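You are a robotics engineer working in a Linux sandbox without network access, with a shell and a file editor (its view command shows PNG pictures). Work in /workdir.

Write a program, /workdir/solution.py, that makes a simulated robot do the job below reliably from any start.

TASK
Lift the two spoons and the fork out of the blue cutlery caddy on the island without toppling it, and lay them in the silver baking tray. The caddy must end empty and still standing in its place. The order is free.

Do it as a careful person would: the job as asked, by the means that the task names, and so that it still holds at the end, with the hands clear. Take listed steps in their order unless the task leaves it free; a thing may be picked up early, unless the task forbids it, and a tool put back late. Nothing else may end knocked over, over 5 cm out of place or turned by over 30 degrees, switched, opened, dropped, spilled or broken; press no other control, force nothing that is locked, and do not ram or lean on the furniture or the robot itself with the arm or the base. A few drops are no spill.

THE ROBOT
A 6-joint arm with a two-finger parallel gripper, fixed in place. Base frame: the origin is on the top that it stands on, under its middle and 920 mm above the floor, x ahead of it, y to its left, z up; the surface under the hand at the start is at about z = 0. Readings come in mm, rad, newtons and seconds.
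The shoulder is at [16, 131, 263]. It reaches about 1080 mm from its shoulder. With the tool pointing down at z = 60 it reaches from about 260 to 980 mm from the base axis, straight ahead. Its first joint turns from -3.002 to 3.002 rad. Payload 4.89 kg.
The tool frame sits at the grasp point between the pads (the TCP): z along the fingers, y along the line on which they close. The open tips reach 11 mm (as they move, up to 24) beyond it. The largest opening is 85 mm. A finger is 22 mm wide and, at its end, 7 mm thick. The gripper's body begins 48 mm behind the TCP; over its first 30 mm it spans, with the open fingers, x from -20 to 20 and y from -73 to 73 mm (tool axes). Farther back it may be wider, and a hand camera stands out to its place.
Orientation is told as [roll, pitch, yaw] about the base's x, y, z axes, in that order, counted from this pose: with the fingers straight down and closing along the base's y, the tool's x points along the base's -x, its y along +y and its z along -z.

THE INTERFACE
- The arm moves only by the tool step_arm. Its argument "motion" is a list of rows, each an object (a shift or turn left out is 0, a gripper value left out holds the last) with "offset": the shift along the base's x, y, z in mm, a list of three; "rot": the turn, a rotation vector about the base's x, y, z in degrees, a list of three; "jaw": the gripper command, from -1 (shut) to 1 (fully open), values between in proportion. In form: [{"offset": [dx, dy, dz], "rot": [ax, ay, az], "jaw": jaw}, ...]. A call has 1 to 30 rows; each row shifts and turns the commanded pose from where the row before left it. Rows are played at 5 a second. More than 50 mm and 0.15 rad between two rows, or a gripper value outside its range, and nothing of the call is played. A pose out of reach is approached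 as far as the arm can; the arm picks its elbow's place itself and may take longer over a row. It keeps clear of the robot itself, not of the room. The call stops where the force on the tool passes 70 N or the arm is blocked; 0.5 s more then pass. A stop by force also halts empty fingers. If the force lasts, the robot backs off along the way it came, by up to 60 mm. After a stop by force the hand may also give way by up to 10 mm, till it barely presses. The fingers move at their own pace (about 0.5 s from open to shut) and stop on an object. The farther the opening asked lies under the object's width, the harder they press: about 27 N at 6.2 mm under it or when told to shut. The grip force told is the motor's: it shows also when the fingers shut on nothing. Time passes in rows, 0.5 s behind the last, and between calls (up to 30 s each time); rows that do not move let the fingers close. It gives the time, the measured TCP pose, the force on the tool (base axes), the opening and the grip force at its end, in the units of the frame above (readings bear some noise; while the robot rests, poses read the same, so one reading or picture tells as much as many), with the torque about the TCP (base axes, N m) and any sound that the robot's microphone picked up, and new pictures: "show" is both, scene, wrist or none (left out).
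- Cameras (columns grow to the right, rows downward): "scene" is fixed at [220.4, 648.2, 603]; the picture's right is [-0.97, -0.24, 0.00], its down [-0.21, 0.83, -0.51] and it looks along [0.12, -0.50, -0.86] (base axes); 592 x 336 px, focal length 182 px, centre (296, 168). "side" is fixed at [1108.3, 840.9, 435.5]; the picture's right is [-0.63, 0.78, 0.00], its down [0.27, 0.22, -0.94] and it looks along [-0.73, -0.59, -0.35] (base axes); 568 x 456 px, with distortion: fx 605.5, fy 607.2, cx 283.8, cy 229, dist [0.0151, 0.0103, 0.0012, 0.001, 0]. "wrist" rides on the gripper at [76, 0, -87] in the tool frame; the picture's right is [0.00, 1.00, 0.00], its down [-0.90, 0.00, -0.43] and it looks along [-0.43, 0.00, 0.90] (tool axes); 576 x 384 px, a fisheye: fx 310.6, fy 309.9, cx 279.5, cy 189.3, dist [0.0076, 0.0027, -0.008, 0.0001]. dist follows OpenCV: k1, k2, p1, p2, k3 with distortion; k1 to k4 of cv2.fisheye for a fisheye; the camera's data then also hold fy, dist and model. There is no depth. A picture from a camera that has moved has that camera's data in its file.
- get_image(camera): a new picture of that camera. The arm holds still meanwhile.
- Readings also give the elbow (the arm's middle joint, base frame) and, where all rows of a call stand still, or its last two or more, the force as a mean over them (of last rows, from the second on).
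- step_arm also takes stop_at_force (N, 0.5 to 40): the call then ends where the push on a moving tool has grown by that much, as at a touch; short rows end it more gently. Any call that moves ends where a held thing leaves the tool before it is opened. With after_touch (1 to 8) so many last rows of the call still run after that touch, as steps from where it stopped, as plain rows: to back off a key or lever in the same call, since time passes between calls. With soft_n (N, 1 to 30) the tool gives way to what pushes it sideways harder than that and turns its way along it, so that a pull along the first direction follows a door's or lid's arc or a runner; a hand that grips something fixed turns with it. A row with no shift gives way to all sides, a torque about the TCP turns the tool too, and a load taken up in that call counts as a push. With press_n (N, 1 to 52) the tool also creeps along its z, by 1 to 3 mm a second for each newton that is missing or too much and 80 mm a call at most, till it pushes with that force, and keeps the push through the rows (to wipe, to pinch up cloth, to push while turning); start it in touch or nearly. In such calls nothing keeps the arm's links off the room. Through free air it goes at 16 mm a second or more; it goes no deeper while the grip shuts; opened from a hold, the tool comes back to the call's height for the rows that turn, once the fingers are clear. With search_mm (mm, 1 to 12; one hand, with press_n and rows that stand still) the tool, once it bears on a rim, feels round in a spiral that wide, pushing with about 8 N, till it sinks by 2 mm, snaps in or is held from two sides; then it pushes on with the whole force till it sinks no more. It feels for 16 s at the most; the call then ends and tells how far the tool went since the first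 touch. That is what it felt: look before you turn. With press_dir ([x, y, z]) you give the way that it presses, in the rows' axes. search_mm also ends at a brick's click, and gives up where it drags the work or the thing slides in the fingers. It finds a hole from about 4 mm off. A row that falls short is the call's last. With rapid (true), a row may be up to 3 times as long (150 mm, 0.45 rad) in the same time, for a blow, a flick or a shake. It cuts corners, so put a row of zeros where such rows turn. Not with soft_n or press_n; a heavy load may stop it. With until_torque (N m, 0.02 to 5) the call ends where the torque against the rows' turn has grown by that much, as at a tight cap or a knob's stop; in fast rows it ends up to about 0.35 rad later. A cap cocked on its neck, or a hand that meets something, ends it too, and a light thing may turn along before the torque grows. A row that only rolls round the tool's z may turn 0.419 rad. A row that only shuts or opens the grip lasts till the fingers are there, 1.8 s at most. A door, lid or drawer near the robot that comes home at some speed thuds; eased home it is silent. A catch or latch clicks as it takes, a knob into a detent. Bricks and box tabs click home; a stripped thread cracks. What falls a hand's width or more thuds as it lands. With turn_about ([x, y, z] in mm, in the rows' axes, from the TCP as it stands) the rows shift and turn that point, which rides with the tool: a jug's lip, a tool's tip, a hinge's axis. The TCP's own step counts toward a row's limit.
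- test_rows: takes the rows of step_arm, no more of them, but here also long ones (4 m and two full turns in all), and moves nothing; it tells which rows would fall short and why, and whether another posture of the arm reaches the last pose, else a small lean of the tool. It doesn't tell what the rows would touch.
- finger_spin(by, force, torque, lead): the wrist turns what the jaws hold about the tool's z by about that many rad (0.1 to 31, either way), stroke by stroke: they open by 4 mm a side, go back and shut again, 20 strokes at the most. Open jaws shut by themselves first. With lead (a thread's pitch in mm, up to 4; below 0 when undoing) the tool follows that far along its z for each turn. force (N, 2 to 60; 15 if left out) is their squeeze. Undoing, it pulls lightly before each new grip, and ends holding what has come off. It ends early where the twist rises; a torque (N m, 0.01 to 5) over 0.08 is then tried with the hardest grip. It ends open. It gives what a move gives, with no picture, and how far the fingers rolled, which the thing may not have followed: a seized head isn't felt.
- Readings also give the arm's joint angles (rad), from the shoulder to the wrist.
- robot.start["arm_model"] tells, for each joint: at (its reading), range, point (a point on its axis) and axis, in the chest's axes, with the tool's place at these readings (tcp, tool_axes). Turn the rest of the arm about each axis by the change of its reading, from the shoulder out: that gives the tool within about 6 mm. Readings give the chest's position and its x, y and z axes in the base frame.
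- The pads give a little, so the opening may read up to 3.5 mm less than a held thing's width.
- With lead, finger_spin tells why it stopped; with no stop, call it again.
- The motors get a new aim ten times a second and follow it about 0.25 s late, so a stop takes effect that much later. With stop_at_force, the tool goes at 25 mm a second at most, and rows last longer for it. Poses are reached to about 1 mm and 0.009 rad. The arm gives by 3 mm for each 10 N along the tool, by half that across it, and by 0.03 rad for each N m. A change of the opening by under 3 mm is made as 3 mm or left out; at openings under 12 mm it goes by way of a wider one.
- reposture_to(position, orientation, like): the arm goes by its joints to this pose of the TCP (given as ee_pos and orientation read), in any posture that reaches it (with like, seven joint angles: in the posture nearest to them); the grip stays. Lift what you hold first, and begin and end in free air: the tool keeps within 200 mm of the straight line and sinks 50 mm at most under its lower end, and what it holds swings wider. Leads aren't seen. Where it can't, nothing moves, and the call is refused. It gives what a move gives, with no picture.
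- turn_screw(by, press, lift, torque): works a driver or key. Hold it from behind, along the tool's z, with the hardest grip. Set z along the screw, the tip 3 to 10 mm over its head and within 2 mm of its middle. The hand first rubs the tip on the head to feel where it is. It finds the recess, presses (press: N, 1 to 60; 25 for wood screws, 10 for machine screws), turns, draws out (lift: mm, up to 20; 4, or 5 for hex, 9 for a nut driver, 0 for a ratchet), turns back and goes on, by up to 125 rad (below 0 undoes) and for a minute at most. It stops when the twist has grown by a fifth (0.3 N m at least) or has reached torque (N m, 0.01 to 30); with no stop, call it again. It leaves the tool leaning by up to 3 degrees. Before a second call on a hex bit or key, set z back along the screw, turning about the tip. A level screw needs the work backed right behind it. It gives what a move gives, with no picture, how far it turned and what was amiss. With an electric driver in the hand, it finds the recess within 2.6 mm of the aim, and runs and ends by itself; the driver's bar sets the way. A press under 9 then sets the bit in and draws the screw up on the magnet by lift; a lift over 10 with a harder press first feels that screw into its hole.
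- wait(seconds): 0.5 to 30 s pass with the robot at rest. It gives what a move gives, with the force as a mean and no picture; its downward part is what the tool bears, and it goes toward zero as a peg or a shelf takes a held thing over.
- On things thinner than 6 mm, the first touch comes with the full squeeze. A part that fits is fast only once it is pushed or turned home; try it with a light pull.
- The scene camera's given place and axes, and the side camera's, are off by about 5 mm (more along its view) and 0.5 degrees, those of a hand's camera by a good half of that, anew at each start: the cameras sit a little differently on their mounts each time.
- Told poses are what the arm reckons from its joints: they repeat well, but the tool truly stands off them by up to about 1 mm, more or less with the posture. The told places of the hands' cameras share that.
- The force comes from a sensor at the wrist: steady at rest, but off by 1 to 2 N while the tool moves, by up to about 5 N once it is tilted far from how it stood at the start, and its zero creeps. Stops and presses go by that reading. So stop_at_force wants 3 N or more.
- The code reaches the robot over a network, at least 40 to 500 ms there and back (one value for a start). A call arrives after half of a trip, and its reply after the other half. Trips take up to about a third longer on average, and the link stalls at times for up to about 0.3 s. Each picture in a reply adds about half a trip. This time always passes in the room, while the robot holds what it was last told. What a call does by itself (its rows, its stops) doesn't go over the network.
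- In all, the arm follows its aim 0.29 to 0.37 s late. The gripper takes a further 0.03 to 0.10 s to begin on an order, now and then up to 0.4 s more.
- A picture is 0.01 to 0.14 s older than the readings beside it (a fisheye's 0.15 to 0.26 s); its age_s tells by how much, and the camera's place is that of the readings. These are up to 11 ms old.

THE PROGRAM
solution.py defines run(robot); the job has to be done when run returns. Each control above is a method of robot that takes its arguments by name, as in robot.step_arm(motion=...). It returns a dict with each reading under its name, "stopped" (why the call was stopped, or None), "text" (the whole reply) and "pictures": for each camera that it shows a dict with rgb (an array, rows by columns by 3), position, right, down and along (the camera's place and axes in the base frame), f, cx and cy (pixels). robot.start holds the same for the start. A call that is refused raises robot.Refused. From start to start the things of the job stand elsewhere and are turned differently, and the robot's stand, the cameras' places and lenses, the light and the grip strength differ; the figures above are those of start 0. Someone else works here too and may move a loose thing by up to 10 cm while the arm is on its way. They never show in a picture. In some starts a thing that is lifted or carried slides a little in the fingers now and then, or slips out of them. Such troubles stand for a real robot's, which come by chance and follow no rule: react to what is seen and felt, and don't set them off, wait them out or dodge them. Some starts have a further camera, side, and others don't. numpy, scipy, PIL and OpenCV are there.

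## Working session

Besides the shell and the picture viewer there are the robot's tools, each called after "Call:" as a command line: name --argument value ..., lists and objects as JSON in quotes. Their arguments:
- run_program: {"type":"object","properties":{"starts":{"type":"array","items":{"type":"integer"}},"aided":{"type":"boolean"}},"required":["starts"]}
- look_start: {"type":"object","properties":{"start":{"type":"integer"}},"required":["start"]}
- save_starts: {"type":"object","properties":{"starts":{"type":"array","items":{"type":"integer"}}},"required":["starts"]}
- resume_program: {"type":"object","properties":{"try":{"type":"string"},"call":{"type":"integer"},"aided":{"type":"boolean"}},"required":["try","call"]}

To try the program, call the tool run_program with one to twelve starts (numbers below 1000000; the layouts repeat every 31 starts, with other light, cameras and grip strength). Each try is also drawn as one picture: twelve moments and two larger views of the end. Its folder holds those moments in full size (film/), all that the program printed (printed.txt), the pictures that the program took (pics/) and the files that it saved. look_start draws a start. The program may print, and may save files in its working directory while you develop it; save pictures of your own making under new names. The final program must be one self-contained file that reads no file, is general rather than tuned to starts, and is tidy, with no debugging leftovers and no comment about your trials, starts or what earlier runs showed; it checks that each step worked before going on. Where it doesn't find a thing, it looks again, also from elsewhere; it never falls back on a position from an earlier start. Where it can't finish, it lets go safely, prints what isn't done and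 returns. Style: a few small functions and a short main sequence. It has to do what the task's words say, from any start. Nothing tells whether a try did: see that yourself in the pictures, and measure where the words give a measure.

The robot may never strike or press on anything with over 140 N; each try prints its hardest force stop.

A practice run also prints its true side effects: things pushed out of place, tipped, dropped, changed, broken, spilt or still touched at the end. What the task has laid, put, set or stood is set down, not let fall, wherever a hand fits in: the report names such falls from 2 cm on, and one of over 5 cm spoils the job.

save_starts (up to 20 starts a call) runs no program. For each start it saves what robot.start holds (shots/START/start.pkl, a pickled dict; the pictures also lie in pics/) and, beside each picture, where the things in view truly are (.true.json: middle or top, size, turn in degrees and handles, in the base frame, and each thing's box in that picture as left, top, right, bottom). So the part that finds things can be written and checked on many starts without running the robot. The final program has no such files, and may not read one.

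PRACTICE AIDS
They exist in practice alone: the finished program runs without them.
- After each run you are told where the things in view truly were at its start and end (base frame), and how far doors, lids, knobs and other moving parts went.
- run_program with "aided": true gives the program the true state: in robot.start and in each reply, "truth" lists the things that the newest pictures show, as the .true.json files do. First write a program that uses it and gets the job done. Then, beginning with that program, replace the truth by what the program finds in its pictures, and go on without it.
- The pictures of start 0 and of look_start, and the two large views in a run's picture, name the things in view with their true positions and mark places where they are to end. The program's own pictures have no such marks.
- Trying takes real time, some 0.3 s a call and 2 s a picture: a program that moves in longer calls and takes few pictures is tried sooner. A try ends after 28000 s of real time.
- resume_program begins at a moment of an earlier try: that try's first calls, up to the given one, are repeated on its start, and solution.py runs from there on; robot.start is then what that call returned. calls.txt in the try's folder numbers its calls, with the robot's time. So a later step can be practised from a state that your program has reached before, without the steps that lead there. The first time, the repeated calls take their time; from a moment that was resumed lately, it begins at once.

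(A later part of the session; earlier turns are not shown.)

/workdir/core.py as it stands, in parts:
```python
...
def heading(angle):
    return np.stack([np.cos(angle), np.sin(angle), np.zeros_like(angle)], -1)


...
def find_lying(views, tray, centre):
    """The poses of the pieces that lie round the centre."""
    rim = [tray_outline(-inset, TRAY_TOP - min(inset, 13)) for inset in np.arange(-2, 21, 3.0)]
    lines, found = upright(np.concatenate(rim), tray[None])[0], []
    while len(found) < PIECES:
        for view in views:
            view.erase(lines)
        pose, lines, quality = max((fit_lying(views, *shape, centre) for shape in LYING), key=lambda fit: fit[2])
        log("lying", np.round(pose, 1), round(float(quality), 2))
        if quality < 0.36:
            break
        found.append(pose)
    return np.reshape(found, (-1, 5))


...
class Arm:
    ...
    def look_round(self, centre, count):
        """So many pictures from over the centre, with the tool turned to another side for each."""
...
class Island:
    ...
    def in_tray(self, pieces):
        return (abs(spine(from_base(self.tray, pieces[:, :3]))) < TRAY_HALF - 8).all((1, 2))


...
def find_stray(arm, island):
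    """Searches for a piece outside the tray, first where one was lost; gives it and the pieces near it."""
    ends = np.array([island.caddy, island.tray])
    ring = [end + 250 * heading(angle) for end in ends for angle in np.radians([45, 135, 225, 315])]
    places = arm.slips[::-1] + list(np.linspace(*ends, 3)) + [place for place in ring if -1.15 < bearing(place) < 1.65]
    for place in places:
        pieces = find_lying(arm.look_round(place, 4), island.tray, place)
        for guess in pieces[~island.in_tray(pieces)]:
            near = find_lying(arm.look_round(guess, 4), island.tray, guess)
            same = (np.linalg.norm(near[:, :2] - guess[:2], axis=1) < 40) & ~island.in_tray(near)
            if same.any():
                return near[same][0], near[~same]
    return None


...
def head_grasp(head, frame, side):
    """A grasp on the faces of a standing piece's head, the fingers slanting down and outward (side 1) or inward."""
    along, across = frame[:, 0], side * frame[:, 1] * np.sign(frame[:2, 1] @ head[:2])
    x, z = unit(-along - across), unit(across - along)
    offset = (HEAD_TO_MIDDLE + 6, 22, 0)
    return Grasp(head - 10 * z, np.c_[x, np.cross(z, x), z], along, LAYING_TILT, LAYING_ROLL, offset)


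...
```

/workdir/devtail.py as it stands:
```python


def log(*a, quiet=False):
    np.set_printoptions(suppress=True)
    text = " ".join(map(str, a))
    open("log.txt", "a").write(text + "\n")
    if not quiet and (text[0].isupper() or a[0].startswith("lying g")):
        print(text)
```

```bash
cd /workdir && grep -v "^move" runs/012_start27/log.txt; grep -v "^move" runs/012_start16/log.txt
```

```text
survey [628.8 424.5   0. ] 0.52 [346.  614.1   1.5] 0.81
caddy [629.6 423.6   0.1] [0.7 0.6 5.4] 0.86
standing [0.74, 0.5, 0.74, 0.21]
SLIP [439. 519. 289.] 86.6
tray [348.4 615.8   1.5] 0.78
lying [363.2 780.2   6.2   0.2  -0. ] 0.21
caddy [629.5 423.7   0.1] [0. 0. 0.] 0.94
standing [0.7, 0.19, 0.78, 0.2]
SLIP [531. 434. 316.] 165.7
tray [348.5 615.8   1.5] 0.77
lying [360.5 774.   -0.1   5.5   0. ] 0.22
caddy [629.5 423.8   0.1] [0. 0. 0.] 0.96
standing [0.69, 0.53, 0.21, 0.22]
SLIP [396. 533. 268.] 247.4
tray [348.4 615.5   1.5] 0.76
lying [449.9 508.5   5.   15.4   0.1] 0.52
lying [365.4 778.3   6.2   3.3   0. ] 0.24
caddy [629.4 423.8   0.1] [-0.1 -0.1 -0.3] 1.0
standing [0.69, 0.19, 0.19, 0.23]
over 0.44 0.45
down [365.4 539.6  34. ] 8.1
tray [348.5 615.8   1.5] 0.76
lying [380.4 611.9   4.7  10.5  -0. ] 0.78
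lying [450.6 507.5   5.   14.8   0.1] 0.52
lying [360.6 773.1  -0.    6.    0. ] 0.21
caddy [629.4 423.9   0.1] [ 0.2  0.2 -0.1] 1.05
standing [0.18, 0.15, 0.19, 0.23]
lying [378.9 611.8   4.7   8.8   0. ] 0.72
lying [450.4 507.4   1.9  17.7  -0.1] 0.35
lying [450.4 497.    1.8  15.3  -0.1] 0.35
lying [378.7 612.5   4.7   4.7   0. ] 0.63
lying [449.3 509.3   1.8  13.4  -0.1] 0.32
lying [480.1 454.5   4.6   4.1   0. ] 0.81
lying [457.4 486.7   4.9  22.1  -0. ] 0.27
lying [385.3 607.5   4.6  12.2   0.1] 0.49
lying [453.8 461.1   4.9  19.    0. ] 0.3
lying [379.8 611.5   4.7   9.3   0. ] 0.74
lying [451.1 502.6   1.8  11.8  -0. ] 0.3
lying [380.4 612.1   4.7  10.7   0. ] 0.76
lying [451.5 507.4   5.   16.2   0.1] 0.48
lying [359.  770.1   6.3  15.6  -0. ] 0.21
lying [378.2 611.5   4.7   6.7   0.1] 0.59
lying [451.3 473.2   4.9  18.5   0.1] 0.31
lying [1005.2  516.3    0.6   13.3    0.1] 0.27
lying [379.4 610.5   4.7   8.4  -0. ] 0.69
lying [450.  506.8   5.   19.2   0. ] 0.46
lying [526.6 535.3   0.8   1.8  -0. ] 0.21
lying [378.5 612.    4.7   6.    0.1] 0.64
lying [449.8 507.8   1.8  12.8  -0.1] 0.31
lying [455.8 452.2   5.   21.9  -0.2] 0.41
lying [447.1 461.4   5.   22.5  -0.1] 0.16
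lying [378.4 610.7   4.7   6.6   0.1] 0.54
lying [451.3 473.6   4.9   9.   -0.1] 0.32
lying [919.4  99.8   0.7  18.9  -0.1] 0.26
lying [379.7 611.    4.7   9.7  -0. ] 0.64
lying [428.4 582.6   5.    5.4  -0. ] 0.24
lying [365.1 677.4   4.9  19.5  -0.2] 0.28
lying [366.  593.1   1.5  23.2  -0.2] 0.39
lying [417.  487.8   1.6  27.   -0.1] 0.33
lying [450.2 496.9   1.8  15.7  -0. ] 0.35
tray [348.5 615.8   1.5] 0.77
lying [380.4 612.    4.7  12.3  -0. ] 0.75
lying [454.9 495.4   5.   14.    0. ] 0.45
lying [360.9 776.1   6.2   4.1   0. ] 0.23
survey [ 600.5 -289.     2.4] 0.57 [293.1 148.    1.4] 0.84
caddy [ 604.9 -289.2    2.4] [ 1.6  3.  -7.7] 0.86
standing [0.22, 0.74, 0.56, 0.69]
SLIP [390.  86. 286.] 84.9
tray [293.1 150.7   1.4] 0.88
lying [381.1 141.4   5.6  17.    0.2] 0.67
lying [ 81.7 277.4   0.    5.   -0.1] 0.33
caddy [ 605.3 -288.7    2.4] [-0.1 -0.   0.1] 0.86
standing [0.22, 0.72, 0.21, 0.72]
SLIP [ 457. -117.  318.] 176.0
tray [293.1 150.8   1.4] 0.88
lying [381.4 140.9   5.6  15.3   0.2] 0.7
lying [ 77.8 278.1   0.    4.7   0. ] 0.28
caddy [ 605.4 -288.6    2.4] [ 0.1  0.3 -0.2] 0.94
standing [0.22, 0.25, 0.21, 0.71]
SLIP [336. 162. 266.] 270.4
tray [293.2 150.9   1.4] 0.87
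lying [402.8 195.4   5.8  21.2   0.1] 0.87
lying [326.1  45.5   0.8   7.2   0. ] 0.68
lying [ 79.4 277.8   0.    4.8   0. ] 0.32
caddy [ 605.6 -288.7    2.4] [ 0.  -0.1  0. ] 0.99
standing [0.21, 0.26, 0.21, 0.2]
lying [403.  195.1   5.8  21.8   0.1] 0.88
lying [325.9  45.6   0.8  10.3   0. ] 0.69
lying [491.2  52.7   0.    3.3   0. ] 0.24
lying [402.9 195.3   5.8  16.7   0.2] 0.82
lying [326.3  46.5   0.8  10.2   0.1] 0.64
lying [461.5 167.1   5.7  31.6  -0.1] 0.19
lying grasp [382. 206.  35.] 0.0 [-20.   0.   0.] 23
lying grip [-0.8 -0.  -5.3] 11.5
over 0.41 0.46
down [281.4 184.6  28.8] 11.5
tray [286.8 148.8   1.4] 0.9
lying [274.7 162.    4.5   8.3   0. ] 0.74
lying [322.5  44.4   0.8   7.6   0.1] 0.7
lying [294.5 147.6   4.7  18.2   0.1] 0.2
caddy [ 605.5 -288.6    2.4] [-0.1 -0.  -0.5] 0.99
standing [0.21, 0.25, 0.2, 0.21]
lying [276.6 161.    4.5  12.2  -0.1] 0.77
lying [322.5  45.2   0.8   9.5   0. ] 0.64
lying [493.4  52.3   0.    2.3   0. ] 0.22
lying [ 575.6 -154.4    0.5    2.1    0. ] 0.81
lying [324.3  46.6   0.9   8.8  -0. ] 0.7
lying [329.3  33.4   4.    2.9   0. ] 0.29
lying [ 574.3 -154.2    0.5    2.8   -0. ] 0.96
lying [ 608.6 -211.1    3.7    0.1    0. ] 0.18
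lying grasp [ 599. -140.   23.] -0.35 [28.  0.  0.] 11
lying grip [ 0.3 -0.3  3.1] 7.9
over 0.43 0.44
down [218.9 190.1  30.2] 7.9
tray [286.9 148.8   1.4] 0.91
lying [274.9 162.4   4.5   7.8   0. ] 0.76
lying [322.6  44.6   0.8   9.2   0.1] 0.71
lying [212.2 163.2   1.3   7.8   0.1] 0.61
caddy [ 605.5 -288.6    2.4] [0.  0.1 0.6] 0.98
standing [0.21, 0.25, 0.23, 0.21]
```

View /workdir/runs/012_start27/film.png

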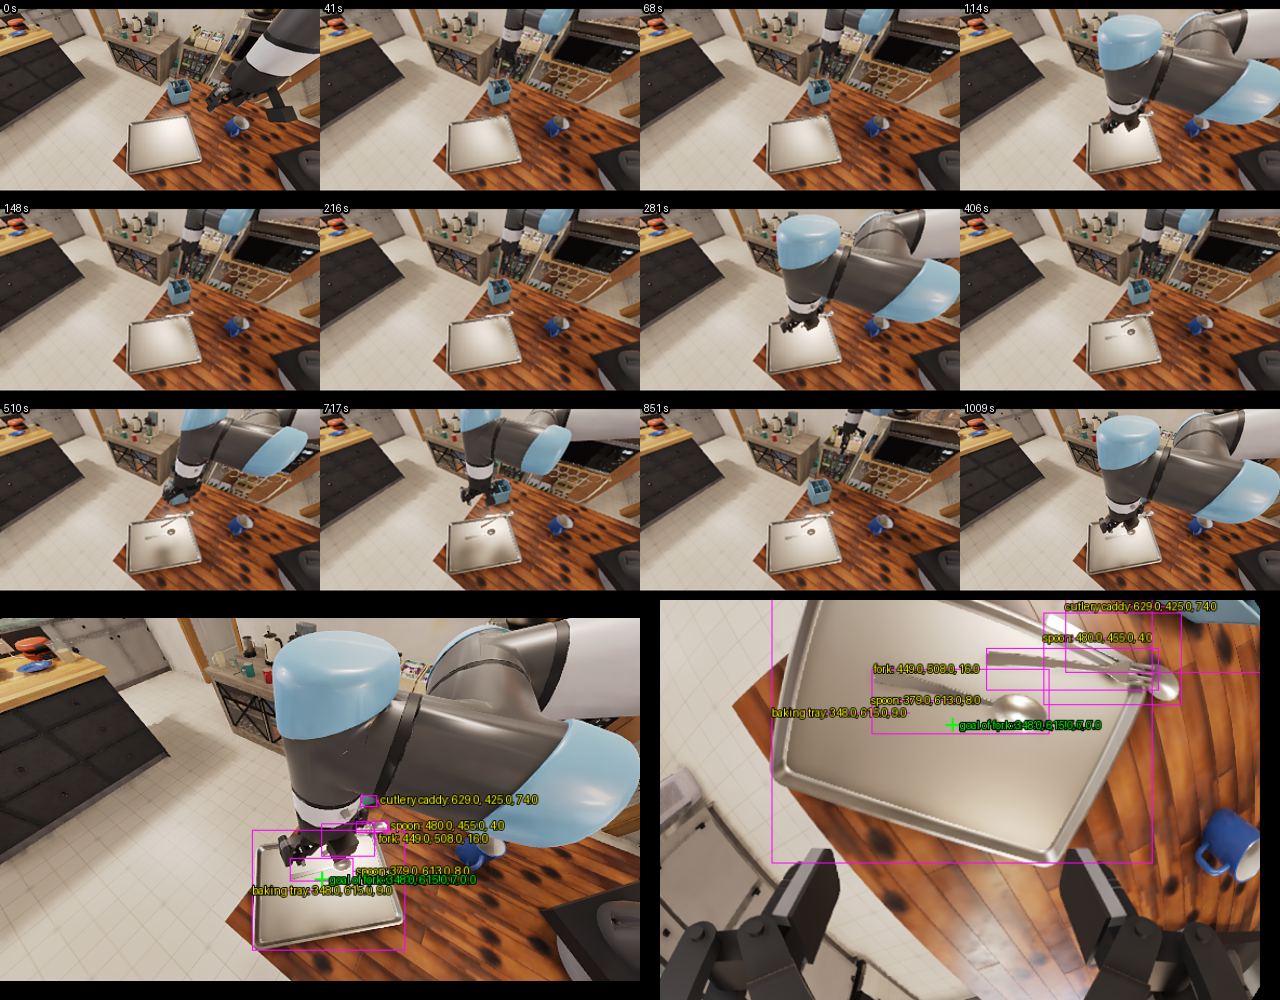

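```bash
cd /workdir && python3 - <<'E'
s=open('core.py').read()
def rep(a,b):
    global s
    assert s.count(a)==1,(a,s.count(a))
    s=s.replace(a,b)
rep('''    """The poses of the pieces that lie round the centre."""''','''    """The pieces that lie round the centre, each as its pose followed by the quality of the fit."""''')
rep('''        found.append(pose)
    return np.reshape(found, (-1, 5))''','''        found.append(np.r_[pose, quality])
    return np.reshape(found, (-1, 6))''')
rep('''        for guess in pieces[~island.in_tray(pieces)]:
            near = find_lying(arm.look_round(guess, 4), island.tray, guess)
''','''        for guess in pieces[~island.in_tray(pieces)]:
            near = pieces if guess[5] > 0.45 else find_lying(arm.look_round(guess, 4), island.tray, guess)
''')
rep('''            same = (np.linalg.norm(near[:, :2] - guess[:2], axis=1) < 40) & ~island.in_tray(near)
            if same.any():
                return near[same][0], near[~same]
''','''            same = np.flatnonzero((np.linalg.norm(near[:, :2] - guess[:2], axis=1) < 40) & ~island.in_tray(near))
            if len(same):
                return near[same[0]], np.delete(near, same[0], 0)
''')
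open('core.py','w').write(s)
E
cat core.py devtail.py > solution.py && python3 -c "import solution"
```

```text
(no output)
```

Call:
run_program --starts '[44,45,46,47,48,50,51,52,53,54,55,56]'

```text
start 44: the program ran to its end; ended at 407 s after 185 calls; force stops 0; side effects: none; picture: runs/013_start44/film.png
truly, at the start (base frame, mm): spoon middle [756.0, 30.0, 101.0], turned 48.0 degrees; baking tray middle [331.0, 342.0, 9.0], turned -120.0 degrees; spoon middle [715.0, -16.0, 93.0], turned 48.0 degrees; fork middle [734.0, -79.0, 100.0], turned -133.0 degrees; cutlery caddy middle [745.0, -25.0, 74.0], turned 138.0 degrees; mug middle [350.0, 34.0, 49.0], turned 90.0 degrees
truly, at the end (base frame, mm): spoon middle [307.0, 357.0, 8.0], turned 64.0 degrees; baking tray middle [331.0, 342.0, 9.0], turned -120.0 degrees; spoon middle [391.0, 352.0, 8.0], turned 65.0 degrees; fork middle [348.0, 332.0, 6.0], turned 63.0 degrees; cutlery caddy middle [745.0, -24.0, 74.0], turned 138.0 degrees
Done: the caddy stands empty and the three pieces lie in the tray.

start 45: the program ran to its end; ended at 353 s after 185 calls; force stops 0; side effects: none; picture: runs/013_start45/film.png
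truly, at the start (base frame, mm): spoon middle [537.0, 533.0, 101.0], turned 93.0 degrees; baking tray middle [31.0, 450.0, 9.0], turned -147.0 degrees; spoon middle [540.0, 471.0, 93.0], turned 93.0 degrees; fork middle [599.0, 440.0, 100.0], turned -88.0 degrees; cutlery caddy middle [568.0, 486.0, 74.0], turned -177.0 degrees; mug middle [247.0, 248.0, 49.0], turned 135.0 degrees
truly, at the end (base frame, mm): spoon middle [10.0, 473.0, 8.0], turned 37.0 degrees; baking tray middle [31.0, 449.0, 9.0], turned -147.0 degrees; spoon middle [60.0, 410.0, 8.0], turned 39.0 degrees; fork middle [42.0, 437.0, 6.0], turned 36.0 degrees; cutlery caddy middle [568.0, 486.0, 74.0], turned -177.0 degrees
Done: the caddy stands empty and the three pieces lie in the tray.

start 46: the program ran to its end; ended at 382 s after 185 calls; force stops 0; side effects: none; picture: runs/013_start46/film.png
truly, at the start (base frame, mm): spoon middle [655.0, 415.0, 101.0], turned 93.0 degrees; baking tray middle [213.0, 534.0, 9.0], turned -99.0 degrees; spoon middle [658.0, 353.0, 93.0], turned 93.0 degrees; fork middle [717.0, 322.0, 100.0], turned -88.0 degrees; cutlery caddy middle [686.0, 368.0, 74.0], turned -177.0 degrees; mug middle [365.0, 130.0, 49.0], turned 135.0 degrees
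truly, at the end (base frame, mm): spoon middle [184.0, 538.0, 8.0], turned 85.0 degrees; baking tray middle [213.0, 534.0, 9.0], turned -99.0 degrees; spoon middle [267.0, 557.0, 8.0], turned 86.0 degrees; fork middle [228.0, 522.0, 6.0], turned 84.0 degrees; cutlery caddy middle [686.0, 368.0, 74.0], turned -177.0 degrees
truly, parts that move: island top near drawer slides from 0 (shut) to 390 (open) mm: 0 at the start, 0 to 0 on the way, 0 at the end
Done: the caddy stands empty and the three pieces lie in the tray.

start 47: the program ran to its end; ended at 363 s after 185 calls; force stops 0; side effects: none; picture: runs/013_start47/film.png
truly, at the start (base frame, mm): spoon middle [616.0, -235.0, 101.0], turned 48.0 degrees; baking tray middle [294.0, 150.0, 9.0], turned -102.0 degrees; spoon middle [575.0, -281.0, 93.0], turned 48.0 degrees; fork middle [594.0, -344.0, 100.0], turned -133.0 degrees; cutlery caddy middle [605.0, -290.0, 74.0], turned 138.0 degrees; mug middle [210.0, -231.0, 49.0], turned 90.0 degrees
truly, at the end (base frame, mm): spoon middle [266.0, 155.0, 8.0], turned 84.0 degrees; baking tray middle [294.0, 150.0, 9.0], turned -102.0 degrees; spoon middle [352.0, 150.0, 8.0], turned 80.0 degrees; fork middle [318.0, 148.0, 6.0], turned 80.0 degrees; cutlery caddy middle [605.0, -290.0, 74.0], turned 138.0 degrees
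truly, parts that move: island top far drawer slides from 0 (shut) to 390 (open) mm: 0 at the start, 0 to 0 on the way, 0 at the end; island middle far drawer slides from 0 (shut) to 390 (open) mm: 0 at the start, 0 to 0 on the way, 0 at the end; island middle near drawer slides from 0 (shut) to 390 (open) mm: 0 at the start, 0 to 0 on the way, 0 at the end
Done: the caddy stands empty and the three pieces lie in the tray.

start 48: the program ran to its end; ended at 347 s after 185 calls; force stops 0; side effects: none; picture: runs/013_start48/film.png
truly, at the start (base frame, mm): spoon middle [634.0, 435.0, 101.0], turned 93.0 degrees; baking tray middle [267.0, 554.0, 9.0], turned -23.0 degrees; spoon middle [638.0, 373.0, 93.0], turned 93.0 degrees; fork middle [696.0, 342.0, 100.0], turned -88.0 degrees; cutlery caddy middle [665.0, 388.0, 74.0], turned -177.0 degrees
truly, at the end (base frame, mm): spoon middle [278.0, 576.0, 8.0], turned -18.0 degrees; baking tray middle [267.0, 553.0, 9.0], turned -23.0 degrees; spoon middle [246.0, 504.0, 8.0], turned -18.0 degrees; fork middle [279.0, 528.0, 6.0], turned -18.0 degrees; cutlery caddy middle [665.0, 389.0, 74.0], turned -177.0 degrees
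Done: the caddy stands empty and the three pieces lie in the tray.

start 50: the program ran to its end; ended at 362 s after 185 calls; force stops 0; side effects: none; picture: runs/013_start50/film.png
truly, at the start (base frame, mm): spoon middle [673.0, 270.0, 101.0], turned 93.0 degrees; baking tray middle [202.0, 404.0, 9.0], turned 6.0 degrees; spoon middle [677.0, 208.0, 93.0], turned 93.0 degrees; fork middle [735.0, 178.0, 100.0], turned -88.0 degrees; cutlery caddy middle [704.0, 223.0, 74.0], turned -177.0 degrees
truly, at the end (base frame, mm): spoon middle [203.0, 434.0, 8.0], turned 11.0 degrees; baking tray middle [202.0, 403.0, 9.0], turned 6.0 degrees; spoon middle [209.0, 349.0, 8.0], turned 10.0 degrees; fork middle [207.0, 382.0, 6.0], turned 8.0 degrees; cutlery caddy middle [704.0, 224.0, 74.0], turned -177.0 degrees
Done: the caddy stands empty and the three pieces lie in the tray.

start 51: the program ran to its end; ended at 395 s after 185 calls; force stops 0; side effects: none; picture: runs/013_start51/film.png
truly, at the start (base frame, mm): spoon middle [605.0, 202.0, 101.0], turned 93.0 degrees; baking tray middle [182.0, 388.0, 9.0], turned 78.0 degrees; spoon middle [608.0, 140.0, 93.0], turned 93.0 degrees; fork middle [667.0, 109.0, 100.0], turned -88.0 degrees; cutlery caddy middle [636.0, 155.0, 74.0], turned -177.0 degrees
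truly, at the end (base frame, mm): spoon middle [153.0, 396.0, 8.0], turned 83.0 degrees; baking tray middle [184.0, 388.0, 9.0], turned 77.0 degrees; spoon middle [231.0, 379.0, 8.0], turned 82.0 degrees; fork middle [200.0, 388.0, 6.0], turned 80.0 degrees; cutlery caddy middle [636.0, 155.0, 74.0], turned -177.0 degrees
Done: the caddy stands empty and the three pieces lie in the tray.

start 52: the program ran to its end; ended at 410 s after 185 calls; force stops 0; side effects: none; picture: runs/013_start52/film.png
truly, at the start (base frame, mm): spoon middle [705.0, 302.0, 101.0], turned 93.0 degrees; baking tray middle [418.0, 513.0, 9.0], turned 39.0 degrees; spoon middle [708.0, 240.0, 93.0], turned 93.0 degrees; fork middle [767.0, 209.0, 100.0], turned -88.0 degrees; cutlery caddy middle [736.0, 255.0, 74.0], turned -177.0 degrees
truly, at the end (base frame, mm): spoon middle [405.0, 538.0, 8.0], turned 44.0 degrees; baking tray middle [416.0, 517.0, 9.0], turned 40.0 degrees; spoon middle [349.0, 596.0, 8.0], turned 37.0 degrees; fork middle [434.0, 497.0, 6.0], turned 42.0 degrees; cutlery caddy middle [736.0, 256.0, 74.0], turned -177.0 degrees
Done: the caddy stands empty and the three pieces lie in the tray.

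start 53: the program ran to its end; ended at 378 s after 185 calls; force stops 0; side effects: none; picture: runs/013_start53/film.png
truly, at the start (base frame, mm): spoon middle [687.0, -35.0, 101.0], turned 48.0 degrees; baking tray middle [287.0, 288.0, 9.0], turned 16.0 degrees; spoon middle [646.0, -81.0, 93.0], turned 48.0 degrees; fork middle [665.0, -144.0, 100.0], turned -133.0 degrees; cutlery caddy middle [676.0, -90.0, 74.0], turned 138.0 degrees; mug middle [281.0, -31.0, 49.0], turned 90.0 degrees
truly, at the end (base frame, mm): spoon middle [284.0, 317.0, 8.0], turned 21.0 degrees; baking tray middle [287.0, 288.0, 9.0], turned 16.0 degrees; spoon middle [302.0, 242.0, 8.0], turned 22.0 degrees; fork middle [314.0, 278.0, 6.0], turned 18.0 degrees; cutlery caddy middle [677.0, -88.0, 74.0], turned 137.0 degrees
Done: the caddy stands empty and the three pieces lie in the tray.

start 54: the program ran to its end; ended at 377 s after 185 calls; force stops 0; side effects: none; picture: runs/013_start54/film.png
truly, at the start (base frame, mm): spoon middle [580.0, 248.0, 101.0], turned 93.0 degrees; baking tray middle [291.0, 419.0, 9.0], turned -135.0 degrees; spoon middle [583.0, 186.0, 93.0], turned 93.0 degrees; fork middle [642.0, 155.0, 100.0], turned -88.0 degrees; cutlery caddy middle [611.0, 201.0, 74.0], turned -177.0 degrees
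truly, at the end (base frame, mm): spoon middle [272.0, 437.0, 8.0], turned 50.0 degrees; baking tray middle [293.0, 418.0, 9.0], turned -135.0 degrees; spoon middle [358.0, 410.0, 8.0], turned 48.0 degrees; fork middle [308.0, 404.0, 6.0], turned 48.0 degrees; cutlery caddy middle [611.0, 201.0, 74.0], turned -177.0 degrees
Done: the caddy stands empty and the three pieces lie in the tray.

start 55: the program ran to its end; ended at 361 s after 185 calls; force stops 0; side effects: none; picture: runs/013_start55/film.png
truly, at the start (base frame, mm): spoon middle [383.0, -615.0, 101.0], turned 3.0 degrees; baking tray middle [504.0, -306.0, 9.0], turned -30.0 degrees; spoon middle [321.0, -619.0, 93.0], turned 3.0 degrees; fork middle [291.0, -677.0, 100.0], turned -178.0 degrees; cutlery caddy middle [336.0, -646.0, 74.0], turned 93.0 degrees
truly, at the end (base frame, mm): spoon middle [521.0, -278.0, 8.0], turned -25.0 degrees; baking tray middle [504.0, -306.0, 9.0], turned -30.0 degrees; spoon middle [517.0, -370.0, 8.0], turned -24.0 degrees; fork middle [499.0, -323.0, 6.0], turned -27.0 degrees; cutlery caddy middle [337.0, -646.0, 74.0], turned 93.0 degrees
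Done: the caddy stands empty and the three pieces lie in the tray.

start 56: the program ran to its end; ended at 560 s after 282 calls; force stops 0; side effects: none; picture: runs/013_start56/film.png
truly, at the start (base frame, mm): spoon middle [635.0, 434.0, 101.0], turned 93.0 degrees; baking tray middle [82.0, 448.0, 9.0], turned 147.0 degrees; spoon middle [638.0, 373.0, 93.0], turned 93.0 degrees; fork middle [697.0, 342.0, 100.0], turned -88.0 degrees; cutlery caddy middle [666.0, 388.0, 74.0], turned -177.0 degrees; mug middle [345.0, 150.0, 49.0], turned 135.0 degrees
truly, at the end (base frame, mm): spoon middle [61.0, 420.0, 8.0], turned 152.0 degrees; baking tray middle [82.0, 448.0, 9.0], turned 147.0 degrees; spoon middle [86.0, 459.0, 8.0], turned 152.0 degrees; fork middle [88.0, 534.0, 6.0], turned -33.0 degrees; cutlery caddy middle [666.0, 388.0, 74.0], turned -177.0 degrees
SLIP [390. 404. 312.] 170.8
lying grasp [510. 431.  22.] 0.0 [-10.   0.   0.] 20
lying grip [-0.3 -0.4  3.4] 10.8
SLIP [509. 430.  86.] 391.3
lying grasp [507. 427.  23.] 0.0 [10.  0.  0.] 23
lying grip [-0.2 -0.8  2.6] 11.2
Done: the caddy stands empty and the three pieces lie in the tray.
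```

```bash
cd /workdir && for s in 44 45 46 47 48 50 51 52 53 54 55 56; do echo "== $s"; grep -E "^(down|over|standing|tray|survey)" runs/013_start$s/log.txt | tr '\n' ';' ; echo; grep "^lying" runs/013_start$s/log.txt | awk '{printf "%s ", $NF}'; echo; done; python3 - <<'E'
from PIL import Image
import glob
ims=[]
for s in (44,45,47,48,51,52,53,55,56):
    im=Image.open(f'runs/013_start{s}/film.png'); ims.append(im.crop((660,600,1260,1000)).resize((510,340)))
W=Image.new('RGB',(1530,1020))
for i,im in enumerate(ims): W.paste(im,((i%3)*510,(i//3)*340))
W.save('v/ends13.png')
E
```

```text
== 44
survey [740.8 -27.9   2.4] 0.56 [332.2 339.8   1. ] 0.96;standing [0.2, 0.77, 0.57, 0.78];over 0.52 0.53;down [350.5 416.5  31.4] 8.1;tray [330.7 343.5   1.1] 1.04;standing [0.18, 0.79, 0.23, 0.77];over 0.52 0.52;down [392.8 394.6  30.3] 3.1;tray [330.5 343.4   1.1] 1.04;standing [0.18, 0.19, 0.23, 0.76];over 0.63 0.64;down [438.  413.8  31. ] 8.1;tray [330.6 343.7   1.1] 1.04;standing [0.19, 0.17, 0.18, 0.21];
0.77 0.22 0.72 0.71 0.21 0.74 0.71 0.64 
== 45
survey [565.4 484.2   0. ] 0.56 [ 29.3 447.2   0.6] 0.9;standing [0.66, 0.48, 0.74, 0.22];over 0.47 0.48;down [ 80.  506.9  31. ] 8.1;tray [ 31.2 450.7   0.6] 0.88;standing [0.69, 0.19, 0.75, 0.2];over 0.45 0.46;down [106.4 473.   30.2] 2.9;tray [ 31.5 450.4   0.6] 0.88;standing [0.69, 0.17, 0.18, 0.18];over 0.46 0.48;down [125.9 443.1  31.2] 8.1;tray [ 31.3 450.6   0.6] 0.88;standing [0.21, 0.16, 0.18, 0.19];
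0.84 0.12 0.88 0.69 0.11 0.84 0.83 0.53 
== 46
survey [683.7 364.5   0. ] 0.58 [212.6 531.7   1.4] 0.91;standing [0.72, 0.52, 0.79, 0.19];over 0.51 0.51;down [203.7 609.7  31.4] 8.0;tray [213.5 534.2   1.4] 0.92;standing [0.72, 0.24, 0.72, 0.18];over 0.49 0.5;down [246.8 594.   30.3] 2.8;tray [213.5 534.1   1.4] 0.92;standing [0.73, 0.24, 0.18, 0.18];over 0.58 0.58;down [287.1 628.1  31.3] 8.0;tray [213.7 534.1   1.4] 0.93;standing [0.21, 0.23, 0.17, 0.2];
0.68 0.35 0.68 0.64 0.33 0.81 0.66 0.62 
== 47
survey [ 602.9 -293.4    2.4] 0.63 [295.7 146.8   1.4] 0.87;standing [0.22, 0.8, 0.55, 0.74];over 0.48 0.49;down [290.2 224.9  31. ] 8.1;tray [293.9 150.5   1.4] 0.89;standing [0.21, 0.75, 0.21, 0.73];over 0.47 0.48;down [337.1 218.3  30.1] 3.3;tray [294.2 150.3   1.4] 0.88;standing [0.2, 0.25, 0.22, 0.72];over 0.51 0.52;down [368.9 222.1  31. ] 8.1;tray [294.1 150.3   1.4] 0.88;standing [0.24, 0.26, 0.22, 0.2];
0.77 0.25 0.78 0.62 0.23 0.78 0.7 0.57 
== 48
survey [658.8 383.6   0.1] 0.51 [264.8 549.8   2.7] 0.96;standing [0.74, 0.53, 0.76, 0.2];over 0.61 0.62;down [343.2 541.3  31. ] 8.0;tray [266.3 555.    2.7] 1.06;standing [0.74, 0.2, 0.71, 0.19];over 0.64 0.65;down [343.7 492.4  30.2] 3.2;tray [266.3 554.8   2.7] 1.05;standing [0.75, 0.2, 0.19, 0.19];over 0.6 0.62;down [311.4 468.   31.1] 8.0;tray [266.1 554.8   2.7] 1.06;standing [0.24, 0.18, 0.18, 0.2];
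0.8 0.16 0.83 0.59 0.17 0.83 0.81 0.6 
== 50
survey [703.7 224.4   0. ] 0.58 [203.3 403.7   0.1] 0.88;standing [0.72, 0.57, 0.76, 0.18];over 0.53 0.53;down [276.  432.9  30.9] 8.0;tray [201.7 404.8   0.1] 0.96;standing [0.72, 0.21, 0.75, 0.18];over 0.47 0.48;down [279.6 384.7  30. ] 2.9;tray [201.6 404.5   0.1] 0.95;standing [0.72, 0.21, 0.2, 0.17];over 0.47 0.47;down [282.8 349.6  31.2] 8.0;tray [201.8 404.6   0.1] 0.95;standing [0.24, 0.21, 0.19, 0.16];
0.72 0.18 0.71 0.6 0.2 0.77 0.71 0.56 
== 51
survey [635.5 153.2   0. ] 0.53 [180.9 387.1   1.4] 0.98;standing [0.75, 0.57, 0.68, 0.23];over 0.48 0.49;down [175.7 465.6  30.7] 8.1;tray [183.5 390.1   1.4] 0.91;standing [0.75, 0.21, 0.67, 0.21];over 0.48 0.49;down [222.  458.2  30. ] 3.1;tray [183.6 390.1   1.4] 0.92;standing [0.72, 0.22, 0.24, 0.22];over 0.53 0.54;down [256.5 450.3  31. ] 8.1;tray [183.7 390.    1.3] 0.93;standing [0.22, 0.22, 0.25, 0.23];
0.73 0.34 0.72 0.71 0.34 0.75 0.72 0.54 
== 52
survey [741.2 254.5   0. ] 0.63 [425.1 510.9   0.7] 0.7;standing [0.7, 0.54, 0.78, 0.19];over 0.54 0.55;down [469.4 575.3  30.4] 8.0;tray [417.1 513.3   0.7] 0.84;standing [0.7, 0.19, 0.74, 0.19];over 0.52 0.54;down [496.4 535.6  29.1] 2.9;tray [417.1 513.2   0.7] 0.85;standing [0.68, 0.19, 0.2, 0.16];over 0.59 0.59;down [407.6 643.4  31.7] 8.0;tray [414.5 517.9   0.7] 0.85;standing [0.24, 0.19, 0.2, 0.15];
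0.8 0.22 0.79 0.68 0.23 0.78 0.65 0.38 
== 53
survey [677.5 -93.4   2.4] 0.61 [290.3 287.5   0.3] 1.01;standing [0.2, 0.73, 0.54, 0.73];over 0.55 0.55;down [357.  328.9  31.4] 8.0;tray [287.6 288.    0.3] 0.96;standing [0.19, 0.71, 0.19, 0.73];over 0.54 0.55;down [386.1 291.3  30.9] 3.2;tray [287.9 287.9   0.3] 0.95;standing [0.19, 0.19, 0.2, 0.76];over 0.55 0.55;down [375.8 251.7  31.5] 8.0;tray [287.8 288.    0.3] 0.96;standing [0.17, 0.2, 0.17, 0.2];
0.8 0.16 0.82 0.7 0.17 0.83 0.79 0.63 
== 54
survey [608.4 193.9   0. ] 0.59 [290.7 415.2   0.8] 0.98;standing [0.72, 0.53, 0.77, 0.22];over 0.58 0.59;down [328.  483.4  30.9] 8.0;tray [292.5 417.6   0.8] 1.02;standing [0.75, 0.23, 0.74, 0.23];over 0.56 0.57;down [365.3 450.   30.2] 3.2;tray [292.6 417.6   0.8] 1.02;standing [0.75, 0.23, 0.26, 0.23];over 0.63 0.63;down [415.8 456.2  31. ] 8.0;tray [292.6 417.6   0.8] 1.01;standing [0.21, 0.22, 0.26, 0.23];
0.83 0.27 0.84 0.68 0.24 0.86 0.7 0.67 
== 55
survey [ 337.2 -640.9    1.6] 0.65 [ 504.2 -304.1    2.6] 0.86;standing [0.21, 0.75, 0.59, 0.69];over 0.52 0.53;down [ 580.3 -323.1   30.6] 8.0;tray [ 505.5 -307.6    2.6] 0.95;standing [0.19, 0.75, 0.21, 0.7];over 0.52 0.52;down [ 559.5 -365.7   29.9] 2.8;tray [ 505.5 -307.6    2.6] 0.94;standing [0.2, 0.2, 0.22, 0.69];over 0.59 0.6;down [ 575.6 -415.4   30.8] 8.0;tray [ 505.5 -307.7    2.6] 0.95;standing [0.21, 0.2, 0.2, 0.2];
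0.77 0.22 0.78 0.68 0.24 0.77 0.64 0.59 
== 56
survey [664.5 386.7   0.1] 0.48 [ 76.4 445.9   2.6] 0.64;standing [0.72, 0.53, 0.68, 0.2];over 0.5 0.52;down [  1.4 468.4  31.5] 7.9;tray [ 81.8 449.2   2.6] 0.74;standing [0.72, 0.2, 0.69, 0.18];tray [ 81.6 449.3   2.6] 0.75;standing [0.73, 0.2, 0.19, 0.19];over 0.46 0.47;down [ 28.4 505.3  31.6] 7.9;tray [ 81.9 449.3   2.6] 0.74;standing [0.22, 0.18, 0.18, 0.19];standing [0.22, 0.16, 0.18, 0.18];over 0.35 0.39;down [ 81.2 539.1  28.9] 10.8;tray [ 81.5 449.5   2.6] 0.75;standing [0.22, 0.19, 0.18, 0.2];
0.78 0.14 0.82 0.14 0.8 0.74 0.17 0.9 0.3 20 10.8 0.99 0.22 23 11.2 0.8 0.74 0.65 
```

View /workdir/runs/013_start56/film.png

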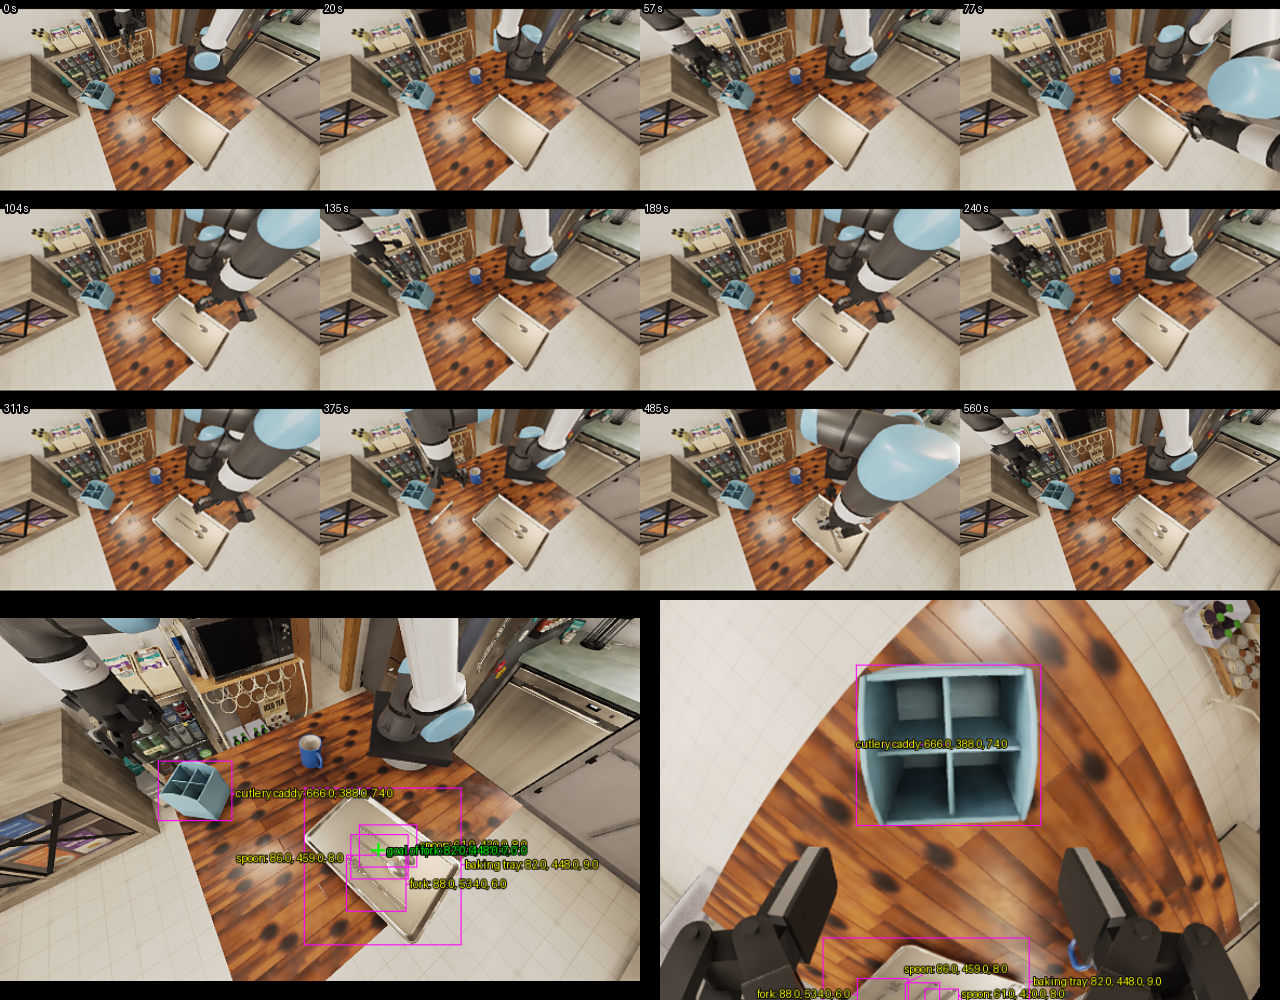

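```bash
cd /workdir && sed -i 's/offset = (HEAD_TO_MIDDLE + 6, 22, 0)/offset = (HEAD_TO_MIDDLE + 6, -8, 0)/' core.py && grep -n "HEAD_TO_MIDDLE + 6" core.py && cat > devmoved.py <<'E'


_inspect_caddy, _lay, _survey = inspect_caddy, lay, survey
SEEN = {"caddy": 0, "lay": 0}
DEV = np.random.default_rng()


def wrong(size):
    return size * heading(np.float64(DEV.uniform(0, 6.28)))


def survey(arm, island):
    _survey(arm, island)
    if not SEEN["caddy"]:
        island.caddy = island.caddy + wrong(100)


def inspect_caddy(arm, island):
    pieces = _inspect_caddy(arm, island)
    SEEN["caddy"] += 1
    if SEEN["caddy"] in (1, 3):
        shift = wrong((95, 0, 30)[SEEN["caddy"] - 1])
        log("CADDY WRONG BY", np.round(shift))
        island.caddy = island.caddy + shift
        pieces = [(head + shift, axes) for head, axes in pieces]
    return pieces


def lay(arm, island):
    SEEN["lay"] += 1
    shift = wrong((100, 35, 60, 0, 0, 0, 0)[SEEN["lay"] - 1])
    log("TRAY WRONG BY", np.round(shift))
    island.tray = island.tray + shift
    _lay(arm, island)
E
cat core.py devtail.py devmoved.py > solution.py && python3 -c "import solution"
```

```text
587:    offset = (HEAD_TO_MIDDLE + 6, -8, 0)
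```

Call:
run_program --starts '[16,21,24,30]' --aided true

```text
start 16: the program ran to its end; ended at 727 s after 363 calls; force stops 0; side effects: none; picture: runs/014_start16/film.png
truly, at the start (base frame, mm): spoon middle [616.0, -235.0, 101.0], turned 48.0 degrees; baking tray middle [294.0, 150.0, 9.0], turned -102.0 degrees; spoon middle [575.0, -281.0, 93.0], turned 48.0 degrees; fork middle [594.0, -344.0, 100.0], turned -133.0 degrees; cutlery caddy middle [605.0, -290.0, 74.0], turned 138.0 degrees; mug middle [210.0, -231.0, 49.0], turned 90.0 degrees
truly, at the end (base frame, mm): spoon middle [293.0, 152.0, 8.0], turned 83.0 degrees; baking tray middle [294.0, 150.0, 9.0], turned -102.0 degrees; spoon middle [218.0, 167.0, 8.0], turned 85.0 degrees; fork middle [367.0, 158.0, 6.0], turned 82.0 degrees; cutlery caddy middle [605.0, -290.0, 74.0], turned 138.0 degrees
truly, parts that move: island top far drawer slides from 0 (shut) to 390 (open) mm: 0 at the start, 0 to 0 on the way, 0 at the end; island top near drawer slides from 0 (shut) to 390 (open) mm: 0 at the start, 0 to 0 on the way, 0 at the end; island middle far drawer slides from 0 (shut) to 390 (open) mm: 0 at the start, 0 to 0 on the way, 0 at the end; island middle near drawer slides from 0 (shut) to 390 (open) mm: 0 at the start, 0 to 0 on the way, 0 at the end
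CADDY WRONG BY [ 76. -56.   0.]
NOT THERE
TRAY WRONG BY [-58. -81.   0.]
CADDY WRONG BY [-18.  24.   0.]
NOT THERE
TRAY WRONG BY [ -6. -35.   0.]
TRAY WRONG BY [ 9. 59.  0.]
Done: the caddy stands empty and the three pieces lie in the tray.

start 21: the program ran to its end; ended at 784 s after 362 calls; force stops 0; side effects: none; picture: runs/014_start21/film.png
truly, at the start (base frame, mm): spoon middle [705.0, 302.0, 101.0], turned 93.0 degrees; baking tray middle [418.0, 513.0, 9.0], turned 39.0 degrees; spoon middle [708.0, 240.0, 93.0], turned 93.0 degrees; fork middle [767.0, 209.0, 100.0], turned -88.0 degrees; cutlery caddy middle [736.0, 255.0, 74.0], turned -177.0 degrees; mug middle [415.0, 17.0, 49.0], turned 135.0 degrees
truly, at the end (base frame, mm): spoon middle [419.0, 514.0, 8.0], turned 44.0 degrees; baking tray middle [418.0, 513.0, 9.0], turned 39.0 degrees; spoon middle [370.0, 571.0, 8.0], turned 45.0 degrees; fork middle [487.0, 474.0, 6.0], turned 41.0 degrees; cutlery caddy middle [736.0, 255.0, 74.0], turned -177.0 degrees
CADDY WRONG BY [-33.  89.   0.]
NOT THERE
TRAY WRONG BY [ 18. -98.   0.]
CADDY WRONG BY [29. -6.  0.]
NOT THERE
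TRAY WRONG BY [  2. -35.   0.]
TRAY WRONG BY [-18. -57.   0.]
Done: the caddy stands empty and the three pieces lie in the tray.

start 24: the program ran to its end; ended at 685 s after 362 calls; force stops 0; side effects: none; picture: runs/014_start24/film.png
truly, at the start (base frame, mm): spoon middle [383.0, -615.0, 101.0], turned 3.0 degrees; baking tray middle [504.0, -306.0, 9.0], turned -30.0 degrees; spoon middle [322.0, -619.0, 93.0], turned 3.0 degrees; fork middle [291.0, -677.0, 100.0], turned -178.0 degrees; cutlery caddy middle [337.0, -646.0, 74.0], turned 93.0 degrees; mug middle [99.0, -326.0, 49.0], turned 45.0 degrees
truly, at the end (base frame, mm): spoon middle [507.0, -306.0, 8.0], turned -25.0 degrees; baking tray middle [504.0, -306.0, 9.0], turned -30.0 degrees; spoon middle [553.0, -246.0, 8.0], turned -25.0 degrees; fork middle [487.0, -381.0, 6.0], turned -29.0 degrees; cutlery caddy middle [337.0, -646.0, 74.0], turned 93.0 degrees
CADDY WRONG BY [ 49. -81.   0.]
NOT THERE
TRAY WRONG BY [ 99. -14.   0.]
CADDY WRONG BY [-29.  -7.   0.]
NOT THERE
TRAY WRONG BY [-15.  32.   0.]
TRAY WRONG BY [-5. 60.  0.]
Done: the caddy stands empty and the three pieces lie in the tray.

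start 30: the program ran to its end; ended at 667 s after 362 calls; force stops 0; side effects: none; picture: runs/014_start30/film.png
truly, at the start (base frame, mm): spoon middle [644.0, 426.0, 101.0], turned 93.0 degrees; baking tray middle [252.0, 631.0, 9.0], turned -152.0 degrees; spoon middle [647.0, 364.0, 93.0], turned 93.0 degrees; fork middle [705.0, 333.0, 100.0], turned -88.0 degrees; cutlery caddy middle [675.0, 379.0, 74.0], turned -177.0 degrees
truly, at the end (base frame, mm): spoon middle [251.0, 631.0, 8.0], turned 33.0 degrees; baking tray middle [252.0, 631.0, 9.0], turned -152.0 degrees; spoon middle [217.0, 697.0, 8.0], turned 34.0 degrees; fork middle [287.0, 564.0, 6.0], turned 30.0 degrees; cutlery caddy middle [675.0, 379.0, 74.0], turned -177.0 degrees
truly, parts that move: island top near drawer slides from 0 (shut) to 390 (open) mm: 0 at the start, 0 to 0 on the way, 0 at the end
CADDY WRONG BY [-44.  84.   0.]
NOT THERE
TRAY WRONG BY [-51.  86.   0.]
CADDY WRONG BY [-25. -16.   0.]
NOT THERE
TRAY WRONG BY [ 32. -14.   0.]
TRAY WRONG BY [  1. -60.   0.]
Done: the caddy stands empty and the three pieces lie in the tray.
```

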